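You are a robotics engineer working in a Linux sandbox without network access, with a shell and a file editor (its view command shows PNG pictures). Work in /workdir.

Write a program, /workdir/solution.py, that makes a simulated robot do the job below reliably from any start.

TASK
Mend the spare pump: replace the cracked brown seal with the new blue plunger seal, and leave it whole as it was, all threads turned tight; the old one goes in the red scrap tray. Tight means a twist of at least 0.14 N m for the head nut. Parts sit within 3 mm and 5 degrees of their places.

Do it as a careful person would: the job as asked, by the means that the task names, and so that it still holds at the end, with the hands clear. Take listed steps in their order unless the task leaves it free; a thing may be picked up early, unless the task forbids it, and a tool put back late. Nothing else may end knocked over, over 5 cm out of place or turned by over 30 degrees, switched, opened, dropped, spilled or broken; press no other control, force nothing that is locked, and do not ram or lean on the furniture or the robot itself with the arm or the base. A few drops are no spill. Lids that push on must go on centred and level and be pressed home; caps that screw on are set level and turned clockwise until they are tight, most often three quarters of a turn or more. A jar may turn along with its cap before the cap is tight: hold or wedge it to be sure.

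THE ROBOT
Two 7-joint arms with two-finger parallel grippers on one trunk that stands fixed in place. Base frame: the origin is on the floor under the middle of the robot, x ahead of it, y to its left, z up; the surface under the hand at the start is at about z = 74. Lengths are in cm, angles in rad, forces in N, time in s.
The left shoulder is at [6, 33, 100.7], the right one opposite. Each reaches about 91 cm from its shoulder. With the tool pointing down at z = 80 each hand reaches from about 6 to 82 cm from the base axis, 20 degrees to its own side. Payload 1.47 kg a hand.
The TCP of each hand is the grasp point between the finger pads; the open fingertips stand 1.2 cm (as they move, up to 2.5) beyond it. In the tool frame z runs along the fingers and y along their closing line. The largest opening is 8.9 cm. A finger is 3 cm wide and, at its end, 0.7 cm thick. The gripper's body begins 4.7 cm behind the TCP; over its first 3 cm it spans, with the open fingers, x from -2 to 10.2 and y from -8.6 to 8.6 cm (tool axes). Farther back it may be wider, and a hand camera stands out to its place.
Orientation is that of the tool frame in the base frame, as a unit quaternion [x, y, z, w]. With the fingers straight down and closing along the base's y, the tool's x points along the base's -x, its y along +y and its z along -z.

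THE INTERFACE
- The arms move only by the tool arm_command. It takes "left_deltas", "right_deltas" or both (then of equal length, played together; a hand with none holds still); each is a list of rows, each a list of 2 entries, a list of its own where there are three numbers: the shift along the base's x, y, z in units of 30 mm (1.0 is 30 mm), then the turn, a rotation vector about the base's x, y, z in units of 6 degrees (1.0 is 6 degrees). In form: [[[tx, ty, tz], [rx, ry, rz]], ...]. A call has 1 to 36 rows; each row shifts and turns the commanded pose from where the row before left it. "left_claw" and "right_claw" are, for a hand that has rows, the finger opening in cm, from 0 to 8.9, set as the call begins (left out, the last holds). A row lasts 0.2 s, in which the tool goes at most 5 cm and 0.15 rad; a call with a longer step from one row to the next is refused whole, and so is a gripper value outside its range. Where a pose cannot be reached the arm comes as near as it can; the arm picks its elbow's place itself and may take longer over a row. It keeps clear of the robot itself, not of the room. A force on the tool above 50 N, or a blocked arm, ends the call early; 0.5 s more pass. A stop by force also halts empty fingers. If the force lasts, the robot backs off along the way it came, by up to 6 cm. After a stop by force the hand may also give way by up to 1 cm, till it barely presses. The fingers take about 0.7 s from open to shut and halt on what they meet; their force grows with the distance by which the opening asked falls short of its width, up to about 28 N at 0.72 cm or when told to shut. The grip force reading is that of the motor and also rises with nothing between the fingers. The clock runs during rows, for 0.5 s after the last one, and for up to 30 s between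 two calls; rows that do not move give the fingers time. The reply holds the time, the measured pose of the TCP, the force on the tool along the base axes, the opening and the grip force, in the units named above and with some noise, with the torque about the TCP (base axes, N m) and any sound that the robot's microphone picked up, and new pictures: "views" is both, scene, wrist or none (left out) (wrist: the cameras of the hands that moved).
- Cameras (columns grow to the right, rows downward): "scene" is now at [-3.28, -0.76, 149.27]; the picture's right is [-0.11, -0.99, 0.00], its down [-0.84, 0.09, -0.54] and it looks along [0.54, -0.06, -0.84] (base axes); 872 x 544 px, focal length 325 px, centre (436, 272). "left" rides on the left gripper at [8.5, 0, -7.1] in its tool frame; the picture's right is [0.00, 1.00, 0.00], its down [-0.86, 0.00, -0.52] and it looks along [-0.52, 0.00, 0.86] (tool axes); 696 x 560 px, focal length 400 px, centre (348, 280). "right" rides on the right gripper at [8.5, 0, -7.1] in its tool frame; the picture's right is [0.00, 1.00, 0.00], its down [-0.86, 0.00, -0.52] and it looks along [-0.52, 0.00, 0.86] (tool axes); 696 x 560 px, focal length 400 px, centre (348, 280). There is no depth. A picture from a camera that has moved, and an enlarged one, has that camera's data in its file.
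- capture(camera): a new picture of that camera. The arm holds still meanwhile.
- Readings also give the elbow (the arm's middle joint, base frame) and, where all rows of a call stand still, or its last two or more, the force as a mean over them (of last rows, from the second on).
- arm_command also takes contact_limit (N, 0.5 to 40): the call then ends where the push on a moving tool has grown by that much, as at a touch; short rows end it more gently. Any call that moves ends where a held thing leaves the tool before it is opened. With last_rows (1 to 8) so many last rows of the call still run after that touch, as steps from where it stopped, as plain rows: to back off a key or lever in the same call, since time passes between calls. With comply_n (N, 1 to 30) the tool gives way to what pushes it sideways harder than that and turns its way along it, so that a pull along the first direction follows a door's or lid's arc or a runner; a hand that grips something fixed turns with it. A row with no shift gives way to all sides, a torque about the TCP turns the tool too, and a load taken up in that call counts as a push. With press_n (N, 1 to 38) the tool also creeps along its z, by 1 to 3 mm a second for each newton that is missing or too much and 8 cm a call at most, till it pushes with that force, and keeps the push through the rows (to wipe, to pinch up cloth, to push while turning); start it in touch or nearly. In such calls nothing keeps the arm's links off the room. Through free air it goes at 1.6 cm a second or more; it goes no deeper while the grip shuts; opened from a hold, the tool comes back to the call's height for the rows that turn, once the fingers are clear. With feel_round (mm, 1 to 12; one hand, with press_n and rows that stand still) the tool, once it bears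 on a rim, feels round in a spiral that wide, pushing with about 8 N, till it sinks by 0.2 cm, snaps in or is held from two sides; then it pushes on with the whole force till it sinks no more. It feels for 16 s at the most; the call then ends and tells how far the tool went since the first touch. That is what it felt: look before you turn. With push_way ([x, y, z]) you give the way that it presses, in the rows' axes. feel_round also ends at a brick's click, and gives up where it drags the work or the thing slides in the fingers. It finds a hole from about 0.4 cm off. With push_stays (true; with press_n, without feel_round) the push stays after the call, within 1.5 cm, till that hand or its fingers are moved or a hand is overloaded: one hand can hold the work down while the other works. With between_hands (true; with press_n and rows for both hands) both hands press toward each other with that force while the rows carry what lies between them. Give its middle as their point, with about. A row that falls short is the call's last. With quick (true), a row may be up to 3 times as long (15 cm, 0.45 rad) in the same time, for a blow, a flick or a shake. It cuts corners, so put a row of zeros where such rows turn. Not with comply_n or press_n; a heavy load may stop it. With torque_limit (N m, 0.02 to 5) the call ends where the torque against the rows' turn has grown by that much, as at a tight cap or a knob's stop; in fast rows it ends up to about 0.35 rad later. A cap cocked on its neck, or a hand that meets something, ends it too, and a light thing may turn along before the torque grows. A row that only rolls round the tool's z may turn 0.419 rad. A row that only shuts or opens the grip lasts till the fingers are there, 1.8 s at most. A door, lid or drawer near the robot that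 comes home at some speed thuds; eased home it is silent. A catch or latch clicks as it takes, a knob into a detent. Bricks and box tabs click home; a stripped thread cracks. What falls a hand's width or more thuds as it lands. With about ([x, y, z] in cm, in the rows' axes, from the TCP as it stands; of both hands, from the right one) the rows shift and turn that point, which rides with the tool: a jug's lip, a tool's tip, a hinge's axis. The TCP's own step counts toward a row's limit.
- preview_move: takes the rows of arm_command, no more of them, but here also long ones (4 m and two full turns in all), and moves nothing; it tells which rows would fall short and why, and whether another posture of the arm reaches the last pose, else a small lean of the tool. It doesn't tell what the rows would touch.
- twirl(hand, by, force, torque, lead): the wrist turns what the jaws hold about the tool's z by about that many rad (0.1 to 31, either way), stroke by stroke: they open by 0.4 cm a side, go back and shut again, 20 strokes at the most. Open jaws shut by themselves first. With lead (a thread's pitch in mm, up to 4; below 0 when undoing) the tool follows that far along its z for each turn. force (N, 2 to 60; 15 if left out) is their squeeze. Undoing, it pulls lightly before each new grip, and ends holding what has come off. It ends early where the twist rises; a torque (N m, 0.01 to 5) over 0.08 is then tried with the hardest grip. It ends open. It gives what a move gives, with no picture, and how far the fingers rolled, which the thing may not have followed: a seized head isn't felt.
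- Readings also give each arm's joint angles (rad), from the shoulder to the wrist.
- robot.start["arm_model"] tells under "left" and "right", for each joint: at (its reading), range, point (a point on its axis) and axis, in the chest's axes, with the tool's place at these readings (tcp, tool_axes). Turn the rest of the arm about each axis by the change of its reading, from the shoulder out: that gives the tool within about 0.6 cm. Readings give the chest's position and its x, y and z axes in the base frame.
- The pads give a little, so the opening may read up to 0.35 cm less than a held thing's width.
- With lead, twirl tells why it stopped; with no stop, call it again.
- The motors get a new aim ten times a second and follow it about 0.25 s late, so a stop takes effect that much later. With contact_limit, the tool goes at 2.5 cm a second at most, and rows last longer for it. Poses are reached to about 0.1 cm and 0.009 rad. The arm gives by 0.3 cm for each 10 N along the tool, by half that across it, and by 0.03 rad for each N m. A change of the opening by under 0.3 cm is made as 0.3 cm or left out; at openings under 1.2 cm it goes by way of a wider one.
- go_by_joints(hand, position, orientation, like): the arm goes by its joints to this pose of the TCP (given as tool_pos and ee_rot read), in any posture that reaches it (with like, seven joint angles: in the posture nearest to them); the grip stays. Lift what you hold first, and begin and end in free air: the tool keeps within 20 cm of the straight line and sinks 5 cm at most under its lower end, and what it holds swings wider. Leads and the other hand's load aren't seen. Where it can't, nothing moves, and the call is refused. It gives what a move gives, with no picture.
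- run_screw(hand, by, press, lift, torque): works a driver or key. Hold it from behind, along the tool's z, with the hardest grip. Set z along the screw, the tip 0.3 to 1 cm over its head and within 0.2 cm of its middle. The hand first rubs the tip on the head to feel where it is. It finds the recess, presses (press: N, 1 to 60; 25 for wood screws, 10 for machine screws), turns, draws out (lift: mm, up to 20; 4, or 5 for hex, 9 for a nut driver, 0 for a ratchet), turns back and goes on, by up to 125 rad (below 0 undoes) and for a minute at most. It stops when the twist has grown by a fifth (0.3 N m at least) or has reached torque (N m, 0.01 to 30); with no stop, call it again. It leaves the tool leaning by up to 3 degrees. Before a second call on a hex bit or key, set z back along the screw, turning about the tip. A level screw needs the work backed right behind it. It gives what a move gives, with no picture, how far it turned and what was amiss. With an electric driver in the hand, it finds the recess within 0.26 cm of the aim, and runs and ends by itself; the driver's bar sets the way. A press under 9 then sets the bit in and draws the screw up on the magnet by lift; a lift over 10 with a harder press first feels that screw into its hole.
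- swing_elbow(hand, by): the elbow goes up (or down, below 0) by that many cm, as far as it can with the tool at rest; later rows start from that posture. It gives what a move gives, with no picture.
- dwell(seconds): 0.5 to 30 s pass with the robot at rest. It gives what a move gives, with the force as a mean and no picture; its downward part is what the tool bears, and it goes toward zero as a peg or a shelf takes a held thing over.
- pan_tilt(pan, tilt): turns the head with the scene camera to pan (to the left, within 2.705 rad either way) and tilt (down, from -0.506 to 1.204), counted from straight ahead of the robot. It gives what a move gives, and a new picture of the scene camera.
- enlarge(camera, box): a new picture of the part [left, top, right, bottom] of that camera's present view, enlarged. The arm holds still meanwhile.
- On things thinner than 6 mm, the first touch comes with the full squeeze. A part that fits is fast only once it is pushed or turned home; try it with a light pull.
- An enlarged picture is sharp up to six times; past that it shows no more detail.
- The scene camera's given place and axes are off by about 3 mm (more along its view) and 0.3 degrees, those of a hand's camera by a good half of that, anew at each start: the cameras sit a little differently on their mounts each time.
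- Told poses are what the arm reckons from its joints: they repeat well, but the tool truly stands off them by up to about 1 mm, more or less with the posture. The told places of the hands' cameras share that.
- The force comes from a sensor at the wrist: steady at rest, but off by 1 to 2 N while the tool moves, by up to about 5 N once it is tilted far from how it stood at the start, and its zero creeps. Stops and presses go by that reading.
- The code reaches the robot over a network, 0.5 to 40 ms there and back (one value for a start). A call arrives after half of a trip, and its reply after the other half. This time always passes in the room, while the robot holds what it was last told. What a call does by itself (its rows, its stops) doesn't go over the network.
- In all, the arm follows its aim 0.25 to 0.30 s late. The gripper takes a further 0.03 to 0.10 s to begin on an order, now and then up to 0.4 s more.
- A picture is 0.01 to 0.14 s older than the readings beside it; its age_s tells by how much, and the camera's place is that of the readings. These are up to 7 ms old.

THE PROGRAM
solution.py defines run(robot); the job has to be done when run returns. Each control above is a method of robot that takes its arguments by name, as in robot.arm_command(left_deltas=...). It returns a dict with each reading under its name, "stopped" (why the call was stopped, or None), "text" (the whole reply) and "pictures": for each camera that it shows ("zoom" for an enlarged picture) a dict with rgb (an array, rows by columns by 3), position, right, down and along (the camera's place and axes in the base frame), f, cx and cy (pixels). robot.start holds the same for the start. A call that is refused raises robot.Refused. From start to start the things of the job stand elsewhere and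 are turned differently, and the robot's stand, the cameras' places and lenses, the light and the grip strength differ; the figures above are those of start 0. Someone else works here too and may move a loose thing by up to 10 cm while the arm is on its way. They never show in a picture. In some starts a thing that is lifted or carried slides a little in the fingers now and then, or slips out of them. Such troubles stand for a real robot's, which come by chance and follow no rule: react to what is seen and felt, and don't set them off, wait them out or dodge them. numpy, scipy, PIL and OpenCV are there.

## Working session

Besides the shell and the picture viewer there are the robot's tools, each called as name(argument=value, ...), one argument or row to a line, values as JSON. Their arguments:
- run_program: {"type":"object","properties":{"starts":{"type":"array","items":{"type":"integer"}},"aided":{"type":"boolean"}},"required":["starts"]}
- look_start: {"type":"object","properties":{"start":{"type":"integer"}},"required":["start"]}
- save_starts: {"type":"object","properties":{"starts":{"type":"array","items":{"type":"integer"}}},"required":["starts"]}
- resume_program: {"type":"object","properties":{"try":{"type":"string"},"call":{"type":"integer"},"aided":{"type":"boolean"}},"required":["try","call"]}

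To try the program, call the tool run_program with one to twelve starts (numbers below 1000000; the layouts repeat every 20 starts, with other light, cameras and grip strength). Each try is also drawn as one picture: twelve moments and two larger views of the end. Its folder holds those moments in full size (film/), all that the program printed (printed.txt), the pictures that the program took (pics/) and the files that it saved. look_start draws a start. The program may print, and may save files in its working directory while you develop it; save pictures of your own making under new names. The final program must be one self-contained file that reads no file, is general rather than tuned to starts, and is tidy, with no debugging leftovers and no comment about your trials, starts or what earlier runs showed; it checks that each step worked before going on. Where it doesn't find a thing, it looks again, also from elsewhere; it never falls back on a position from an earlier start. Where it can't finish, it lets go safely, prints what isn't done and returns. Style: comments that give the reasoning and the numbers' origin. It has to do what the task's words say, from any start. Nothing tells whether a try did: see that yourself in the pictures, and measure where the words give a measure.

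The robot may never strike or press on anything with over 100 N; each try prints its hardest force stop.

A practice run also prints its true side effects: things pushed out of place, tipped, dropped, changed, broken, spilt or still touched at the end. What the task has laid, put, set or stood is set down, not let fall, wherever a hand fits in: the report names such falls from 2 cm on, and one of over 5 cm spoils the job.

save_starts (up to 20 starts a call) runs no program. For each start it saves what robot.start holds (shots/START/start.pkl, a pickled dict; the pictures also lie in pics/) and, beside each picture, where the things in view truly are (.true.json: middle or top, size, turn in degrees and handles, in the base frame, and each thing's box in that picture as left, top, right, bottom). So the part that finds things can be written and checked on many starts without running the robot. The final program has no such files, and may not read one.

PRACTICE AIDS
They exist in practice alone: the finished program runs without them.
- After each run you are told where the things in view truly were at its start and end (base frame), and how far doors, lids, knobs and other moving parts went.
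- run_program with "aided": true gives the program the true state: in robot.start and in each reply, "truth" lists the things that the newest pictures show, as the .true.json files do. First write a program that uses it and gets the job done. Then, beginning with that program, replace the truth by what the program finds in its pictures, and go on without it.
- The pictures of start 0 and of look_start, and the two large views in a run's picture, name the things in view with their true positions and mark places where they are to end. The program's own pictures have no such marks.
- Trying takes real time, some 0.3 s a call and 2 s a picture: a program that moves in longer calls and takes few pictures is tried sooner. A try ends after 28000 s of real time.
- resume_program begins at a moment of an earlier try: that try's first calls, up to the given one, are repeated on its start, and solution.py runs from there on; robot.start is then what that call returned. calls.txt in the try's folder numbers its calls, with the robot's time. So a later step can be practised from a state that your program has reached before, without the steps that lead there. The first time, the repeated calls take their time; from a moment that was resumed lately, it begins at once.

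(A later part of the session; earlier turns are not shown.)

```bash
cd /workdir && wc -l src/*.py && cat src/p1_geometry.py src/p2_vision.py
```

```text
  157 src/p1_geometry.py
  153 src/p2_vision.py
  285 src/p3_things.py
  201 src/p4_hand.py
  313 src/p5_bench.py
  481 src/p6_job.py
 1590 total
"""Mend the spare pump: swap the cracked brown plunger seal for the new blue one.

The fingers spin the two head nuts off, lift head and seal case away in one piece, change the
seal, and put all back; the tee wrench then pulls the nuts tight. Things are found by fitting
models of their outlines to the pictures, and each is looked at again just before it is taken
and, in the fingers, just before it is fitted. Lengths are in cm, angles in degrees, forces in N.
"""
import collections
import contextlib
import itertools
import math

import cv2
import numpy as np
from numpy.linalg import norm
from scipy.spatial import ConvexHull
from scipy.spatial.transform import Rotation

TABLE = 74.0
ORIGIN, UP = np.zeros(3), np.array([0.0, 0.0, 1.0])


class Trouble(Exception):
    """A step went wrong."""


class Dropped(Trouble):
    """The held thing has left the fingers."""


# ---------------------------------------------------------------------------------- geometry

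def wrap(angle, period=360.0):
    return (angle + period / 2) % period - period / 2


def heading(way):
    return math.degrees(math.atan2(way[1], way[0]))


def turn(yaw=0.0, pitch=0.0, roll=0.0):
    return Rotation.from_euler('ZYX', [yaw, pitch, roll], degrees=True).as_matrix()


def attitude(angles):
    """Tool axes for (yaw, lean, roll).

    All zero is fingers down with the camera toward the robot. The lean is about the closing line;
    a positive one brings the camera under the hand.
    """
    return turn(angles[0], -angles[1], angles[2]) * [-1, 1, -1]


def angles_of(R, near):
    """The reverse of `attitude`, with the yaw within half a turn of `near`."""
    yaw, pitch, roll = Rotation.from_matrix(R * [-1, 1, -1]).as_euler('ZYX', degrees=True)
    return np.array([near + wrap(yaw - near), -pitch, roll])


class Pose:
    """A place and axes. `match` tells how well it fitted, if it comes from a picture."""

    def __init__(self, at, R=np.eye(3), match=0.0):
        self.at, self.R, self.match = np.array(at, float), R, match

    @property
    def yaw(self):
        return heading(self.R[:, 0])

    @property
    def tilt(self):
        return math.degrees(math.acos(min(1.0, abs(self.R[2, 2]))))

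    def place(self, points):
        return np.asarray(points, float) @ self.R.T + self.at

    def local(self, points):
        return (np.asarray(points, float) - self.at) @ self.R

    def carrying(self, inner):
        """Where a pose given in this one's frame is."""
        return Pose(self.place(inner.at), self.R @ inner.R, inner.match)

    def pitched(self, angle, pivot):
        """Turned about its own y axis, through a point given in its own frame."""
        return self.carrying(Pose(pivot, turn(0, angle))).carrying(Pose(-pivot))

    def relative(self, outer):
        """A pose, given in this one's frame."""
        return Pose(self.local(outer.at), self.R.T @ outer.R, outer.match)


def ring(radius, z, at=(0, 0), sides=32):
    """Corners of a level regular polygon; a hexagon has its flats toward x."""
    a = np.radians(30 + np.arange(sides) * 360 / sides)
    return np.column_stack([at[0] + radius * np.cos(a), at[1] + radius * np.sin(a), np.full(sides, z)])


def oblong(length, width, corner, z, at=(0, 0)):
    """Outline of a level rectangle with rounded corners."""
    a = np.radians([quarter * 90 + k * 22.5 for quarter in range(4) for k in range(5)])
    signs = np.repeat([[1, 1], [-1, 1], [-1, -1], [1, -1]], 5, 0)
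    flat = signs * [length / 2 - corner, width / 2 - corner] + corner * np.column_stack([np.cos(a), np.sin(a)])
    return np.column_stack([flat + at, np.full(20, z)])


class Solid:
    """The convex hull of some outlines. It shows its silhouette, and those `rims` that face the eye."""

    def __init__(self, *outlines, rims=()):
        self.corners, self.rims = np.concatenate(outlines), rims
        self.faces = np.unique(ConvexHull(self.corners).equations.round(6), axis=0)

    def segments(self, eye):
        rays = self.corners - eye
        sight = rays.mean(0)
        flat = rays @ np.linalg.svd(sight[None])[2][1:].T / np.maximum(rays @ sight, 1e-3)[:, None]
        middle = self.corners[:, 2].mean()
        loops = [self.corners[ConvexHull(flat).vertices]]
        loops += [rim for rim in self.rims if (eye[2] - rim[0, 2]) * (rim[0, 2] - middle) > 0]
        return np.concatenate([np.stack([loop, np.roll(loop, -1, 0)], 1) for loop in loops])

    def blocks(self, points, eye):
        """Whether the sight line from each point to the eye passes through the solid."""
        outside = points @ self.faces[:, :3].T + self.faces[:, 3]
        rate = (eye - points) @ self.faces[:, :3].T
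        cross = -outside / np.where(abs(rate) < 1e-9, 1e-9, rate)
        return np.where(rate > -1e-9, cross, 1).min(1) - np.where(rate > -1e-9, 0, cross).max(1).clip(0) > 1e-3


def prism(outline, foot, top, holes=()):
    """An upright solid on an outline, with the outlines of the holes through it."""
    low, high = ([loop + [0, 0, z] for loop in (outline, *holes)] for z in (foot, top))
    return Solid(low[0], high[0], rims=low + high)


def edge_points(shape, eye, spacing):
    """Points on the edges of a shape (a list of solids) that the eye sees, and the edges' directions."""
    points, ways = [], []
    for part in shape:
        segments = part.segments(eye)
        span = segments[:, 1] - segments[:, 0]
        length = norm(span, axis=1)
        ends = np.cumsum(length)
        along = np.arange(spacing / 2, ends[-1], spacing)
        k = np.searchsorted(ends, along)
        way = span[k] / length[k, None]
        point = segments[k, 1] - way * (ends[k] - along)[:, None]
        seen = np.ones(len(point), bool)
        for other in shape:
            if other is not part:
                seen &= ~other.blocks(point, eye)
        points.append(point[seen])
        ways.append(way[seen])
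    return np.concatenate(points), np.concatenate(ways)


# ------------------------------------------------------------------------------------ vision

class View:
    """A picture with its camera's pose (axes right, down, along) and that camera's colour for grey."""

    def __init__(self, picture, white=1.0, camera=None):
        self.rgb, self.white = np.asarray(picture['rgb'], np.float32), white
        told = np.array([picture['right'], picture['down'], picture['along']], float).T
        self.camera = camera or Pose(picture['position'], told)
        # The told centre counts from the first pixel's corner, OpenCV from its middle.
        self.f, self.centre = picture['f'], np.array([picture['cx'], picture['cy']]) - 0.5
        self.smooth = cv2.GaussianBlur(self.rgb, (0, 0), 0.7)
        self.clear = np.ones(self.rgb.shape[:2], np.uint8)
        # Products of the colour slopes, relative to the brightness so that dark and light count alike.
        blurred = cv2.GaussianBlur(self.rgb, (0, 0), 1.2)
        level = norm(blurred, axis=2, keepdims=True) + 40
        gx, gy = (cv2.Sobel(blurred, cv2.CV_32F, k, 1 - k, scale=0.125) / level for k in (1, 0))
        self.slopes = np.dstack([(gx * gx).sum(2), (gx * gy).sum(2), (gy * gy).sum(2)])

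    def project(self, points):
        local = self.camera.local(points)
        return self.centre + self.f * local[..., :2] / np.maximum(local[..., 2:], 0.1)

    def on_level(self, pixel, z):
        ray = self.camera.R @ np.append((pixel - self.centre) / self.f, 1)
        return self.camera.at + ray * (z - self.camera.at[2]) / min(ray[2], -1e-3)

    def pixel_size(self, point):
        return max(self.camera.local(point)[2], 1.0) / self.f

    def shows(self, points):
        return sample(self.clear, self.project(points)) > 0

    def hide(self, corners):
        cv2.fillConvexPoly(self.clear, cv2.convexHull(self.project(corners).round().astype(np.int32)), 0)

    def shares(self, rgb):
        """Red, green and blue as shares of their sum, without the camera's cast."""
        rgb = rgb / self.white + 4  # the 4 keeps the grain in black parts from looking coloured
        return np.moveaxis(rgb / rgb.sum(-1, keepdims=True), -1, 0)

    def outline(self, shape, pose):
        """A shape's visible edge points, some 3 px apart: in space, in the picture, and their normals."""
        spacing = 2 * self.pixel_size(pose.at)
        points, ways = edge_points(shape, pose.local(self.camera.at), spacing)
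        points, ways = pose.place(points), ways @ pose.R.T
        pixels = self.project(points)
        tangent = (self.project(points + 0.01 * spacing * ways) - pixels) * 100
        length = norm(tangent, axis=1) + 1e-9
        # An edge that runs toward the camera counts only for as much as it shows.
        keep = (np.diff(np.cumsum(length) // 3, prepend=0) > 0) & self.shows(points)
        return points[keep], pixels[keep], (tangent[:, ::-1] * [1, -1] / length[:, None])[keep]


def sample(image, pixels):
    """The image at these places; zero outside it."""
    if pixels.size == 0:
        return np.zeros(pixels.shape[:-1] + image.shape[2:])
    grid = np.asarray(pixels, np.float32).reshape(-1, pixels.shape[-2], 2)
    return cv2.remap(image, grid, None, cv2.INTER_LINEAR).reshape(pixels.shape[:-1] + image.shape[2:])


def cast_of(picture):
    """The colour of the grey table, which fills most of the picture's middle."""
    rgb = np.asarray(picture['rgb'], float)
    rows, columns = rgb.shape[:2]
    middle = rgb[rows // 5:rows * 3 // 5, columns // 4:columns * 3 // 4].reshape(-1, 3)
    white = np.median(middle[middle.sum(1) >= np.median(middle.sum(1))], axis=0)
    return white / white.mean()


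def scan(view, shape, poses, radius, axes=np.eye(3)):
    """The best of the poses, each tried at all shifts within `radius` along the first two `axes`.

    Its `match` is near 1 where the picture has edges all along the outline, near 0 by chance.
    """
    best = Pose(poses[0].at, poses[0].R)
    for pose in poses:
        points, _, normals = view.outline(shape, pose)
        if len(points) < 12:
            continue
        keep = slice(None, None, 1 + len(points) // 150)
        points, (nx, ny) = points[keep], normals[keep].T
        pitch = 1.5 * np.median(view.camera.local(points)[:, 2]) / view.f
        line = np.arange(-int(radius / pitch), int(radius / pitch) + 1) * pitch
        shifts = np.stack(np.meshgrid(line, line), -1).reshape(-1, 2) @ axes.T[:2]
        xx, xy, yy = np.moveaxis(sample(view.slopes, view.project(points + shifts[:, None])), -1, 0)
        across = np.sqrt((xx * nx * nx + 2 * xy * nx * ny + yy * ny * ny).clip(0))
        along = np.sqrt((xx + yy - across ** 2).clip(0))
        score = ((across - along) / (across + along + 0.02)).mean(1)
        if score.max() > best.match:
            best = Pose(pose.at + shifts[score.argmax()], pose.R, score.max())
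    return best


def nearest_edges(view, pixels, normals, reach):
    """For each point, how far along its normal the best edge lies (px), and its contrast (0: none)."""
    steps = np.arange(-reach - 1.5, reach + 1.6, 0.5)
    line = pixels[:, None] + steps[:, None] * normals[:, None]
    tangent = normals[:, None, ::-1] * [1, -1]
    colours = sum(sample(view.smooth, line + k * tangent) for k in (-1, 0, 1)) / 3
    slope = norm(colours[:, 4:] - colours[:, :-4], axis=-1)
    contrast = (slope / (norm(colours[:, 4:] + colours[:, :-4], axis=-1) / 2 + 40))[:, 1:-1]
    before, peak, after = slope[:, :-2], slope[:, 1:-1], slope[:, 2:]
    offsets = steps[3:-3] + 0.25 * (before - after) / np.minimum(before - 2 * peak + after, -1e-6)
    merit = np.sqrt(contrast) * np.exp(-0.5 * (steps[3:-3] / (0.7 * reach)) ** 2)
    merit *= (peak >= before) & (peak > after) & (contrast > 0.035)
    best = np.arange(len(pixels)), merit.argmax(1)
    return offsets[best], contrast[best] * (merit[best] > 0)


def fit(view, shape, pose, play, axes=np.eye(3), pivot=None):
    """Slide a shape onto the edges near it, by robust least squares.

    `play` is how far it may plausibly shift along and turn about the three `axes`. The result's
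    `match` is the share of its edge points that have an edge within a pixel.
    """
    pose, moved = Pose(pose.at, pose.R), np.zeros(6)
    scale = np.concatenate([play[:3], np.radians(play[3:])])
    for reach in (6, 4, 3, 2, 2, 1.5, 1.5):
        points, pixels, normals = view.outline(shape, pose)
        if len(points) < 12:
            return Pose(pose.at, pose.R)
        centre = pose.at if pivot is None else pivot
        gaps, contrast = nearest_edges(view, pixels, normals, reach)
        motions = list(axes.T) + [np.cross(axis, points - centre) for axis in axes.T]
        rates = np.array([((view.project(points + 1e-4 * m) - pixels) * normals).sum(1) / 1e-4 for m in motions])
        rates, gaps, step = rates.T * scale, gaps * (contrast > 0), np.zeros(6)
        for _ in range(4):
            weight = 4 * np.minimum(1, contrast / 0.2) / (1 + ((gaps - rates @ step) / (0.25 * reach)) ** 2) ** 2
            step = np.linalg.solve((rates.T * weight) @ rates + np.eye(6), (rates.T * weight) @ gaps - moved)
        moved += step
        swing = Rotation.from_rotvec(axes @ (step * scale)[3:]).as_matrix()
        pose = Pose(centre + swing @ (pose.at - centre) + axes @ (step * scale)[:3], swing @ pose.R,
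                    np.mean((contrast > 0) & (abs(gaps - rates @ step) < 1)))
    return pose


def patches(view, colour):
    """Middle and size (px) of each patch of a colour."""
    mask = (colour(*view.shares(view.smooth)) & (view.clear > 0)).astype(np.uint8)
    _, _, boxes, middles = cv2.connectedComponentsWithStats(cv2.morphologyEx(mask, cv2.MORPH_CLOSE, np.ones((3, 3))))
    return [(middle, max(box[2:4])) for box, middle in zip(boxes[1:], middles[1:]) if box[4] > 5]


def specks(view, size):
    """Places where edges of all directions crowd within `size` px, as they do on a small part."""
    xx, xy, yy = np.moveaxis(cv2.GaussianBlur(view.slopes, (0, 0), size / 3), -1, 0)
    weaker = ((xx + yy) / 2 - np.hypot((xx - yy) / 2, xy)) * view.clear
    peaks = (weaker >= cv2.dilate(weaker, np.ones((int(size) | 1,) * 2))) & (weaker * size > 1e-3)
    return [(np.array([column, row], float), size) for row, column in np.argwhere(peaks)]
```

```bash
cd /workdir && cat src/p3_things.py
```

```text
# -------------------------------------------------------------------------------- the things
# Sizes were measured in the hand cameras' pictures. Each model has its origin in the middle of
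# its foot and its length along x.

DECK = 7.8           # top of the crankcase over the table; seals and seal case stand on it
PLUNGERS = (-2.1, 2.1)
PLUNGER_TOP = 1.9    # over the deck, as are the next two
HEAD_TOP = 5.2
STUD_TOP = 6.5
STUDS = (-5.6, 5.6)
THREAD = 0.75        # a nut rises this far from its seat before it is free
PITCH = 1.25         # mm
HANDLE = 9.43        # middle of the wrench's handle over the mouth of its socket
STAND_FLOOR, STAND_TOP = 0.35, 2.75
TRAY_FLOOR = 0.4


def is_blue(r, g, b):
    return (b > 0.43) & (r < 0.27)


def is_red(r, g, b):
    return (r > 0.5) & (g < 0.25)


def is_brown(r, g, b):
    return (r > 0.41) & (g > 0.25) & (b < 0.29)


def is_brass(r, g, b):
    return (b < 0.24) & (g > 0.34)


def is_steel(r, g, b):
    return np.maximum(abs(r - 1 / 3), abs(b - 1 / 3)) < 0.06


# A way to take a thing: a point of it, its width there, the hand's yaw and lean, how far off the
# pads' middle (toward the camera) the point comes, and how unwelcome that way is.
Grip = collections.namedtuple('Grip', 'point width yaw lean edge cost', defaults=(0, 0, 0))


def with_makeshifts(grips):
    """Add leaning and off-centre grips, which reach a part that has fallen next to a wall."""
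    return grips + [grip._replace(lean=lean, edge=edge, cost=grip.cost + 1.5 + abs(lean) / 50 + abs(edge) / 2)
                    for grip in grips for lean in (0, 8, -8, 16, -16, 25, -25) for edge in (0, 0.7, -0.7, 1.2, -1.2)]


class Thing:
    """Something on the bench, and where it was last seen.

    `size` is its length, width and height, `period` the turn after which it looks the same (0 if
    round). `skin` are points on it that have its `colour`. `columns` are the blocks that a hand
    has to keep off: x, y, length, width and top.
    """

    def __init__(self, name, shape, size, period, colour=None, skin=None, columns=None):
        self.name, self.shape, self.size, self.period = name, shape, np.array(size), period
        self.colour, self.skin = colour, skin
        self.squeeze, self.held_shape = 0.0, shape  # the opening to ask for to hold it, and its shape then
        self.columns = columns or [(0, 0, *size)]
        self.small = max(size) < 3
        self.centre = UP * size[2] / 2
        self.corners = np.concatenate([part.corners for part in shape])
        self.pose = None

    @property
    def middle(self):
        return self.pose.place(self.centre)

    @property
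    def lying(self):
        return self.pose.tilt > 45

    def fallen_attitudes(self):
        return []

    def postures(self, foot):
        """The ways it can rest with its skin over a point. The steps move its ends by a few pixels."""
        attitudes = [turn(yaw) for yaw in np.arange(0, self.period or 1, min(15, 60 / self.size[0]))]
        if self.pose:  # at the start all things stand upright
            attitudes += self.fallen_attitudes()
        return [Pose(foot - np.append((R @ self.skin.mean(0))[:2], (self.corners @ R[2]).min()), R) for R in attitudes]

    def grips(self):
        """Across its width; high enough to keep the fingertips 7 mm off what it stands on."""
        return [Grip(self.pose.place(UP * 1.45), self.size[1], self.pose.yaw + about) for about in (0, 180)]

    def would_stand(self, pose):
        """Whether it ends upright if it is let go in that attitude."""
        return pose.R[2, 2] > math.cos(math.radians(4))

    def has_colour(self, view, pose):
        if self.colour is None:
            return True
        skin = pose.place(self.skin)
        rgb = sample(view.smooth, view.project(skin[view.shows(skin)]))
        return len(rgb) > 0 and np.mean(self.colour(*view.shares(rgb))) > 0.5


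class Ring(Thing):
    """A nut or a seal: small, and alike at both ends."""

    def fallen_attitudes(self):
        return [turn(yaw, 90) for yaw in range(0, 180, 15)]

    def grips(self):
        middle, (_, width, height) = self.middle, self.size
        if self.lying:
            # Best across its axis, by the corner of the fingers that is lowest when it is stood up.
            axis = heading(self.pose.R[:, 2])
            return with_makeshifts([Grip(middle, width, axis + about, edge=-0.7) for about in (0, 180)]
                                   + [Grip(middle, height, axis + about, cost=1.5) for about in (90, 270)])
        # The jaws turn a nut that they meet a little off its flats.
        turns = [(about, abs(wrap(about - 30, self.period or 15))) for about in range(0, 360, 15)]
        return with_makeshifts([Grip(middle, width, self.pose.yaw + about, cost=off / 10) for about, off in turns if off < 20])

    def would_stand(self, pose):
        return pose.tilt < 30


class Wrench(Thing):
    def fallen_attitudes(self):
        """Flat on the table, or with one end up on a rim."""
        return [turn(yaw, 0, 90 + slope) for yaw in range(0, 360, 6) for slope in (-15, 0, 15)]

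    def grips(self):
        """Of the fallen wrench. The first one lets the hand stand it up; the others just get it out."""
        place, shaft = self.pose.place, heading(-self.pose.R[:, 2])
        grips = [Grip(place(UP * 6), 1.0, shaft, lean=25, edge=0.7)]
        for about in (0, 180):
            grips += [Grip(place(UP * z), width, shaft + about, cost=2) for z, width in ((5.3, 1.0), (1.1, 2.14))]
            grips += [Grip(place([x, 0, HANDLE]), 1.75, self.pose.yaw + about, cost=2) for x in (-2.8, 2.8)]
        return with_makeshifts(grips)


def new_nut():
    shape = [prism(ring(0.758, 0, sides=6), 0, 1.6, [ring(0.42, 0)])]
    return Ring('a head nut', shape, (1.31, 1.31, 1.6), 60, is_steel, ring(0.5, 1.2))


def seal_shape(stretch=(1, 1, 1)):
    return [Solid(ring(1.08, 0) * stretch, ring(1.08, 1.08) * stretch, rims=[ring(0.64, z) * stretch for z in (0, 1.08)])]


def new_seal(name, colour):
    return Ring(name, seal_shape(), (2.15, 2.15, 1.1), 0, colour, ring(0.85, 0.9))


def new_stack():
    """The seal case with the brass head on it; the valves between them stay in when both are lifted."""
    shape = [prism(oblong(13.56, 4.24, 0.37, 0), 0, 3.2),
             prism(oblong(13.24, 3.19, 0.3, 0), 3.2, HEAD_TOP, [ring(0.49, 0, (x, 0)) for x in STUDS])]
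    shape += [Solid(ring(1.015, HEAD_TOP, (x, 0), 6), ring(1.015, HEAD_TOP + 0.43, (x, 0), 6)) for x in PLUNGERS]
    return Thing('the head with the seal case', shape, (13.6, 4.2, HEAD_TOP), 180, is_brass,
                 oblong(9, 2, 0.9, HEAD_TOP), [(0, 0, 13.6, 4.2, HEAD_TOP), (0, 0, 6.2, 2, HEAD_TOP + 0.5)])


def new_pump(stack):
    """Base plate, crankcase and motor, as first seen: with the stack on it."""
    motor = Solid(*[ring(4.43, x, (0, 5.43))[:, [2, 0, 1]] for x in (11, 23.6)])
    shape = [prism(oblong(33.5, 12.3, 0.1, 0, (7.75, 0)), 0, 0.65), prism(oblong(15.2, 7.7, 0.8, 0), 0.65, DECK), motor]
    shape += [Solid(part.corners + UP * DECK) for part in stack.shape[:2]]
    columns = [(7.75, 0, 33.5, 12.3, 0.65), (0, 0, 15.2, 8, DECK), (15.7, 0, 16, 8.9, 10)]
    columns += [(x, 0, 0.8, 0.8, DECK + STUD_TOP) for x in STUDS]
    columns += [(x, 0, 2.2, 2.2, DECK + PLUNGER_TOP) for x in PLUNGERS]
    return Thing('the pump', shape, (15, 12, 13), 360, is_brass, stack.skin + UP * DECK, columns)


def new_tray():
    rim = oblong(12, 10, 0.78, 2.45)
    shape = [Solid(oblong(12, 10, 0.78, 0), rim, rims=[rim])]
    walls = [(x, 0, 0.5, 10, 2.6) for x in (-5.75, 5.75)] + [(0, y, 12, 0.5, 2.6) for y in (-4.75, 4.75)]
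    return Thing('the red scrap tray', shape, (12, 10, 2.6), 180, is_red, oblong(10, 8, 3, 1.5),
                 [(0, 0, 12, 10, TRAY_FLOOR)] + walls)


def new_wrench():
    rounding = [(0.52 * (1 - math.cos(a)), 0.52 * (1 - math.sin(a))) for a in np.radians([0, 22, 45, 68, 90])]
    handle = [oblong(7.98 - 2 * inward, 1.6 - 2 * inward, 0.521 - inward, HANDLE + side * (0.875 - lower))
              for side in (1, -1) for inward, lower in rounding]
    collar = Solid(ring(0.55, 7.35), ring(0.75, 8), ring(0.78, 8.7))
    neck = ring(0.49, 3.05)
    shape = [Solid(*handle), collar, Solid(neck, ring(0.49, 7.4)), Solid(ring(1.07, 0), ring(1.07, 2.2), neck, rims=[neck])]
    return Wrench('the tee wrench', shape, (8, 2.2, 10.3), 180, is_blue, oblong(6, 0.4, 0.1, HANDLE))


def new_stand():
    return Thing('the wrench stand', [prism(oblong(6, 6, 0.2, 0), 0, STAND_TOP, [ring(1.18, 0)])], (6, 6, STAND_TOP), 90)


def new_leaflet():
    """An A3 board that leans back by 30 degrees on a prop; the origin is under its lower edge."""
    board = [np.array([[x, back + 15 * rise, 26.5 * rise] for x in (-21, 21) for rise in (0, 1)]) for back in (0, 0.3)]
    steps = [(0, (20 + y) / 2, 42, 20 - y, min(26.5, 1.8 * (y + 1))) for y in range(15)]
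    return Thing('the leaflet', [Solid(*board)], (42, 20, 26.5), 360, columns=steps)


PLUNGER_SHAPE = [Solid(ring(0.6, 0), ring(0.6, PLUNGER_TOP - 0.25), ring(0.45, PLUNGER_TOP))]

# The rubber pad and the steel tip of each wide-open finger, in the tool's frame.
FINGER_SHAPE = [Solid(*[oblong(length, width, corner, side * y, (tip - length / 2, 0.05))[:, [1, 2, 0]] for y in faces])
                for side in (1, -1)
                for length, width, corner, tip, faces in ((4.0, 2.935, 0.29, 1.095, (4.452, 4.567)),
                                                          (1.8, 3.416, 0.37, 1.071, (4.567, 5.048)))]


def box_points(low, high, spacing=1.0):
    """A grid of points over the faces of a box."""
    lines = [np.linspace(a, b, math.ceil(abs(b - a) / spacing) + 1) for a, b in zip(low, high)]
    grid = np.stack(np.meshgrid(*lines), -1).reshape(-1, 3)
    return grid[((grid == low) | (grid == high)).any(1)]


class Room:
    """The bench as upright blocks: what a hand has to keep off, and what a part can lie on."""

    def __init__(self, things):
        rows = []
        for thing in things:
            if thing.pose is not None and thing.small:
                rows.append([*thing.middle[:2], 0, *[max(thing.size) / 2] * 2, thing.middle[2] + max(thing.size) / 2])
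            elif thing.pose is not None:
                for x, y, length, width, top in thing.columns:
                    at = thing.pose.place([x, y, top])
                    rows.append([*at[:2], math.radians(thing.pose.yaw), length / 2, width / 2, at[2]])
        self.x, self.y, self.yaw, self.half_length, self.half_width, self.top = np.reshape(rows, (-1, 6)).T

    def _beside(self, points):
        """The level distance from each point to each block."""
        dx, dy = points[:, :1] - self.x, points[:, 1:2] - self.y
        c, s = np.cos(self.yaw), np.sin(self.yaw)
        return np.hypot((abs(c * dx + s * dy) - self.half_length).clip(0), (abs(c * dy - s * dx) - self.half_width).clip(0))

    def floor(self, points, margin=0.0):
        """The height of what is under each point, or within `margin` of being so."""
        return np.where(self._beside(np.atleast_2d(points)) <= margin, self.top, TABLE).max(1, initial=TABLE)

    def gap(self, points, level):
        """How near the points come to any block that stands out over a level."""
        gaps = np.hypot(self._beside(points), (points[:, 2:] - self.top).clip(0))
        return gaps[:, self.top > level + 0.1].min(initial=99)

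    def hides(self, point, eye):
        sight = point + np.linspace(0, 1, 200)[:, None] * (eye - point)
        return (self.floor(sight) > sight[:, 2] + 0.5).any()


LEVEL_PLAY = (0.3, 0.3, 0.005, 0.01, 0.01, 8)  # of a thing that rests on something level
LOOSE_PLAY = (0.3, 0.3, 0.2, 3, 3, 8)          # of a long one that has fallen, perhaps across something


def settle(view, thing, poses, radius):
    """Fit a resting thing near one of the poses; None if it isn't there."""
    rough = scan(view, thing.shape, poses, radius)
    if rough.match < 0.2:
        return None
    play = LOOSE_PLAY if rough.tilt > 45 and not thing.small else LEVEL_PLAY
    pose = fit(view, thing.shape, rough, play, pivot=rough.place(thing.centre))
    return pose if pose.match > 0.45 and thing.has_colour(view, pose) else None


def search(view, thing, room, near, within):
    """Look for a thing all over a picture, no farther than `within` from the point `near`."""
    if thing.colour is is_steel:
        marks = specks(view, max(thing.size) / view.pixel_size(near))
    else:
        marks = patches(view, thing.colour)
    skin = thing.skin.mean(0)
    levels = {TABLE, *room.top[room.half_width > 1.5]} if thing.small else {TABLE}
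    seeds = []
    for (pixel, extent), level in itertools.product(marks, levels):
        spot = view.on_level(pixel, level + skin[2])
        if norm((spot - near)[:2]) < within and 0.4 < extent * view.pixel_size(spot) / max(thing.size) < 2:
            if not thing.small or (room.floor(spot)[0] == level and not room.hides(spot, view.camera.at)):
                seeds.append((norm((spot - near)[:2]), pixel, level))
    found = []
    for _, pixel, level in sorted(seeds, key=lambda seed: seed[0])[:25]:
        poses = thing.postures(UP * level)
        for pose in poses:
            pose.at += view.on_level(pixel, pose.place(skin)[2]) - pose.place(skin)
        found.append(settle(view, thing, poses, max(0.9, thing.size[0] / 5)))
    return max(filter(None, found), key=lambda pose: pose.match, default=None)
```

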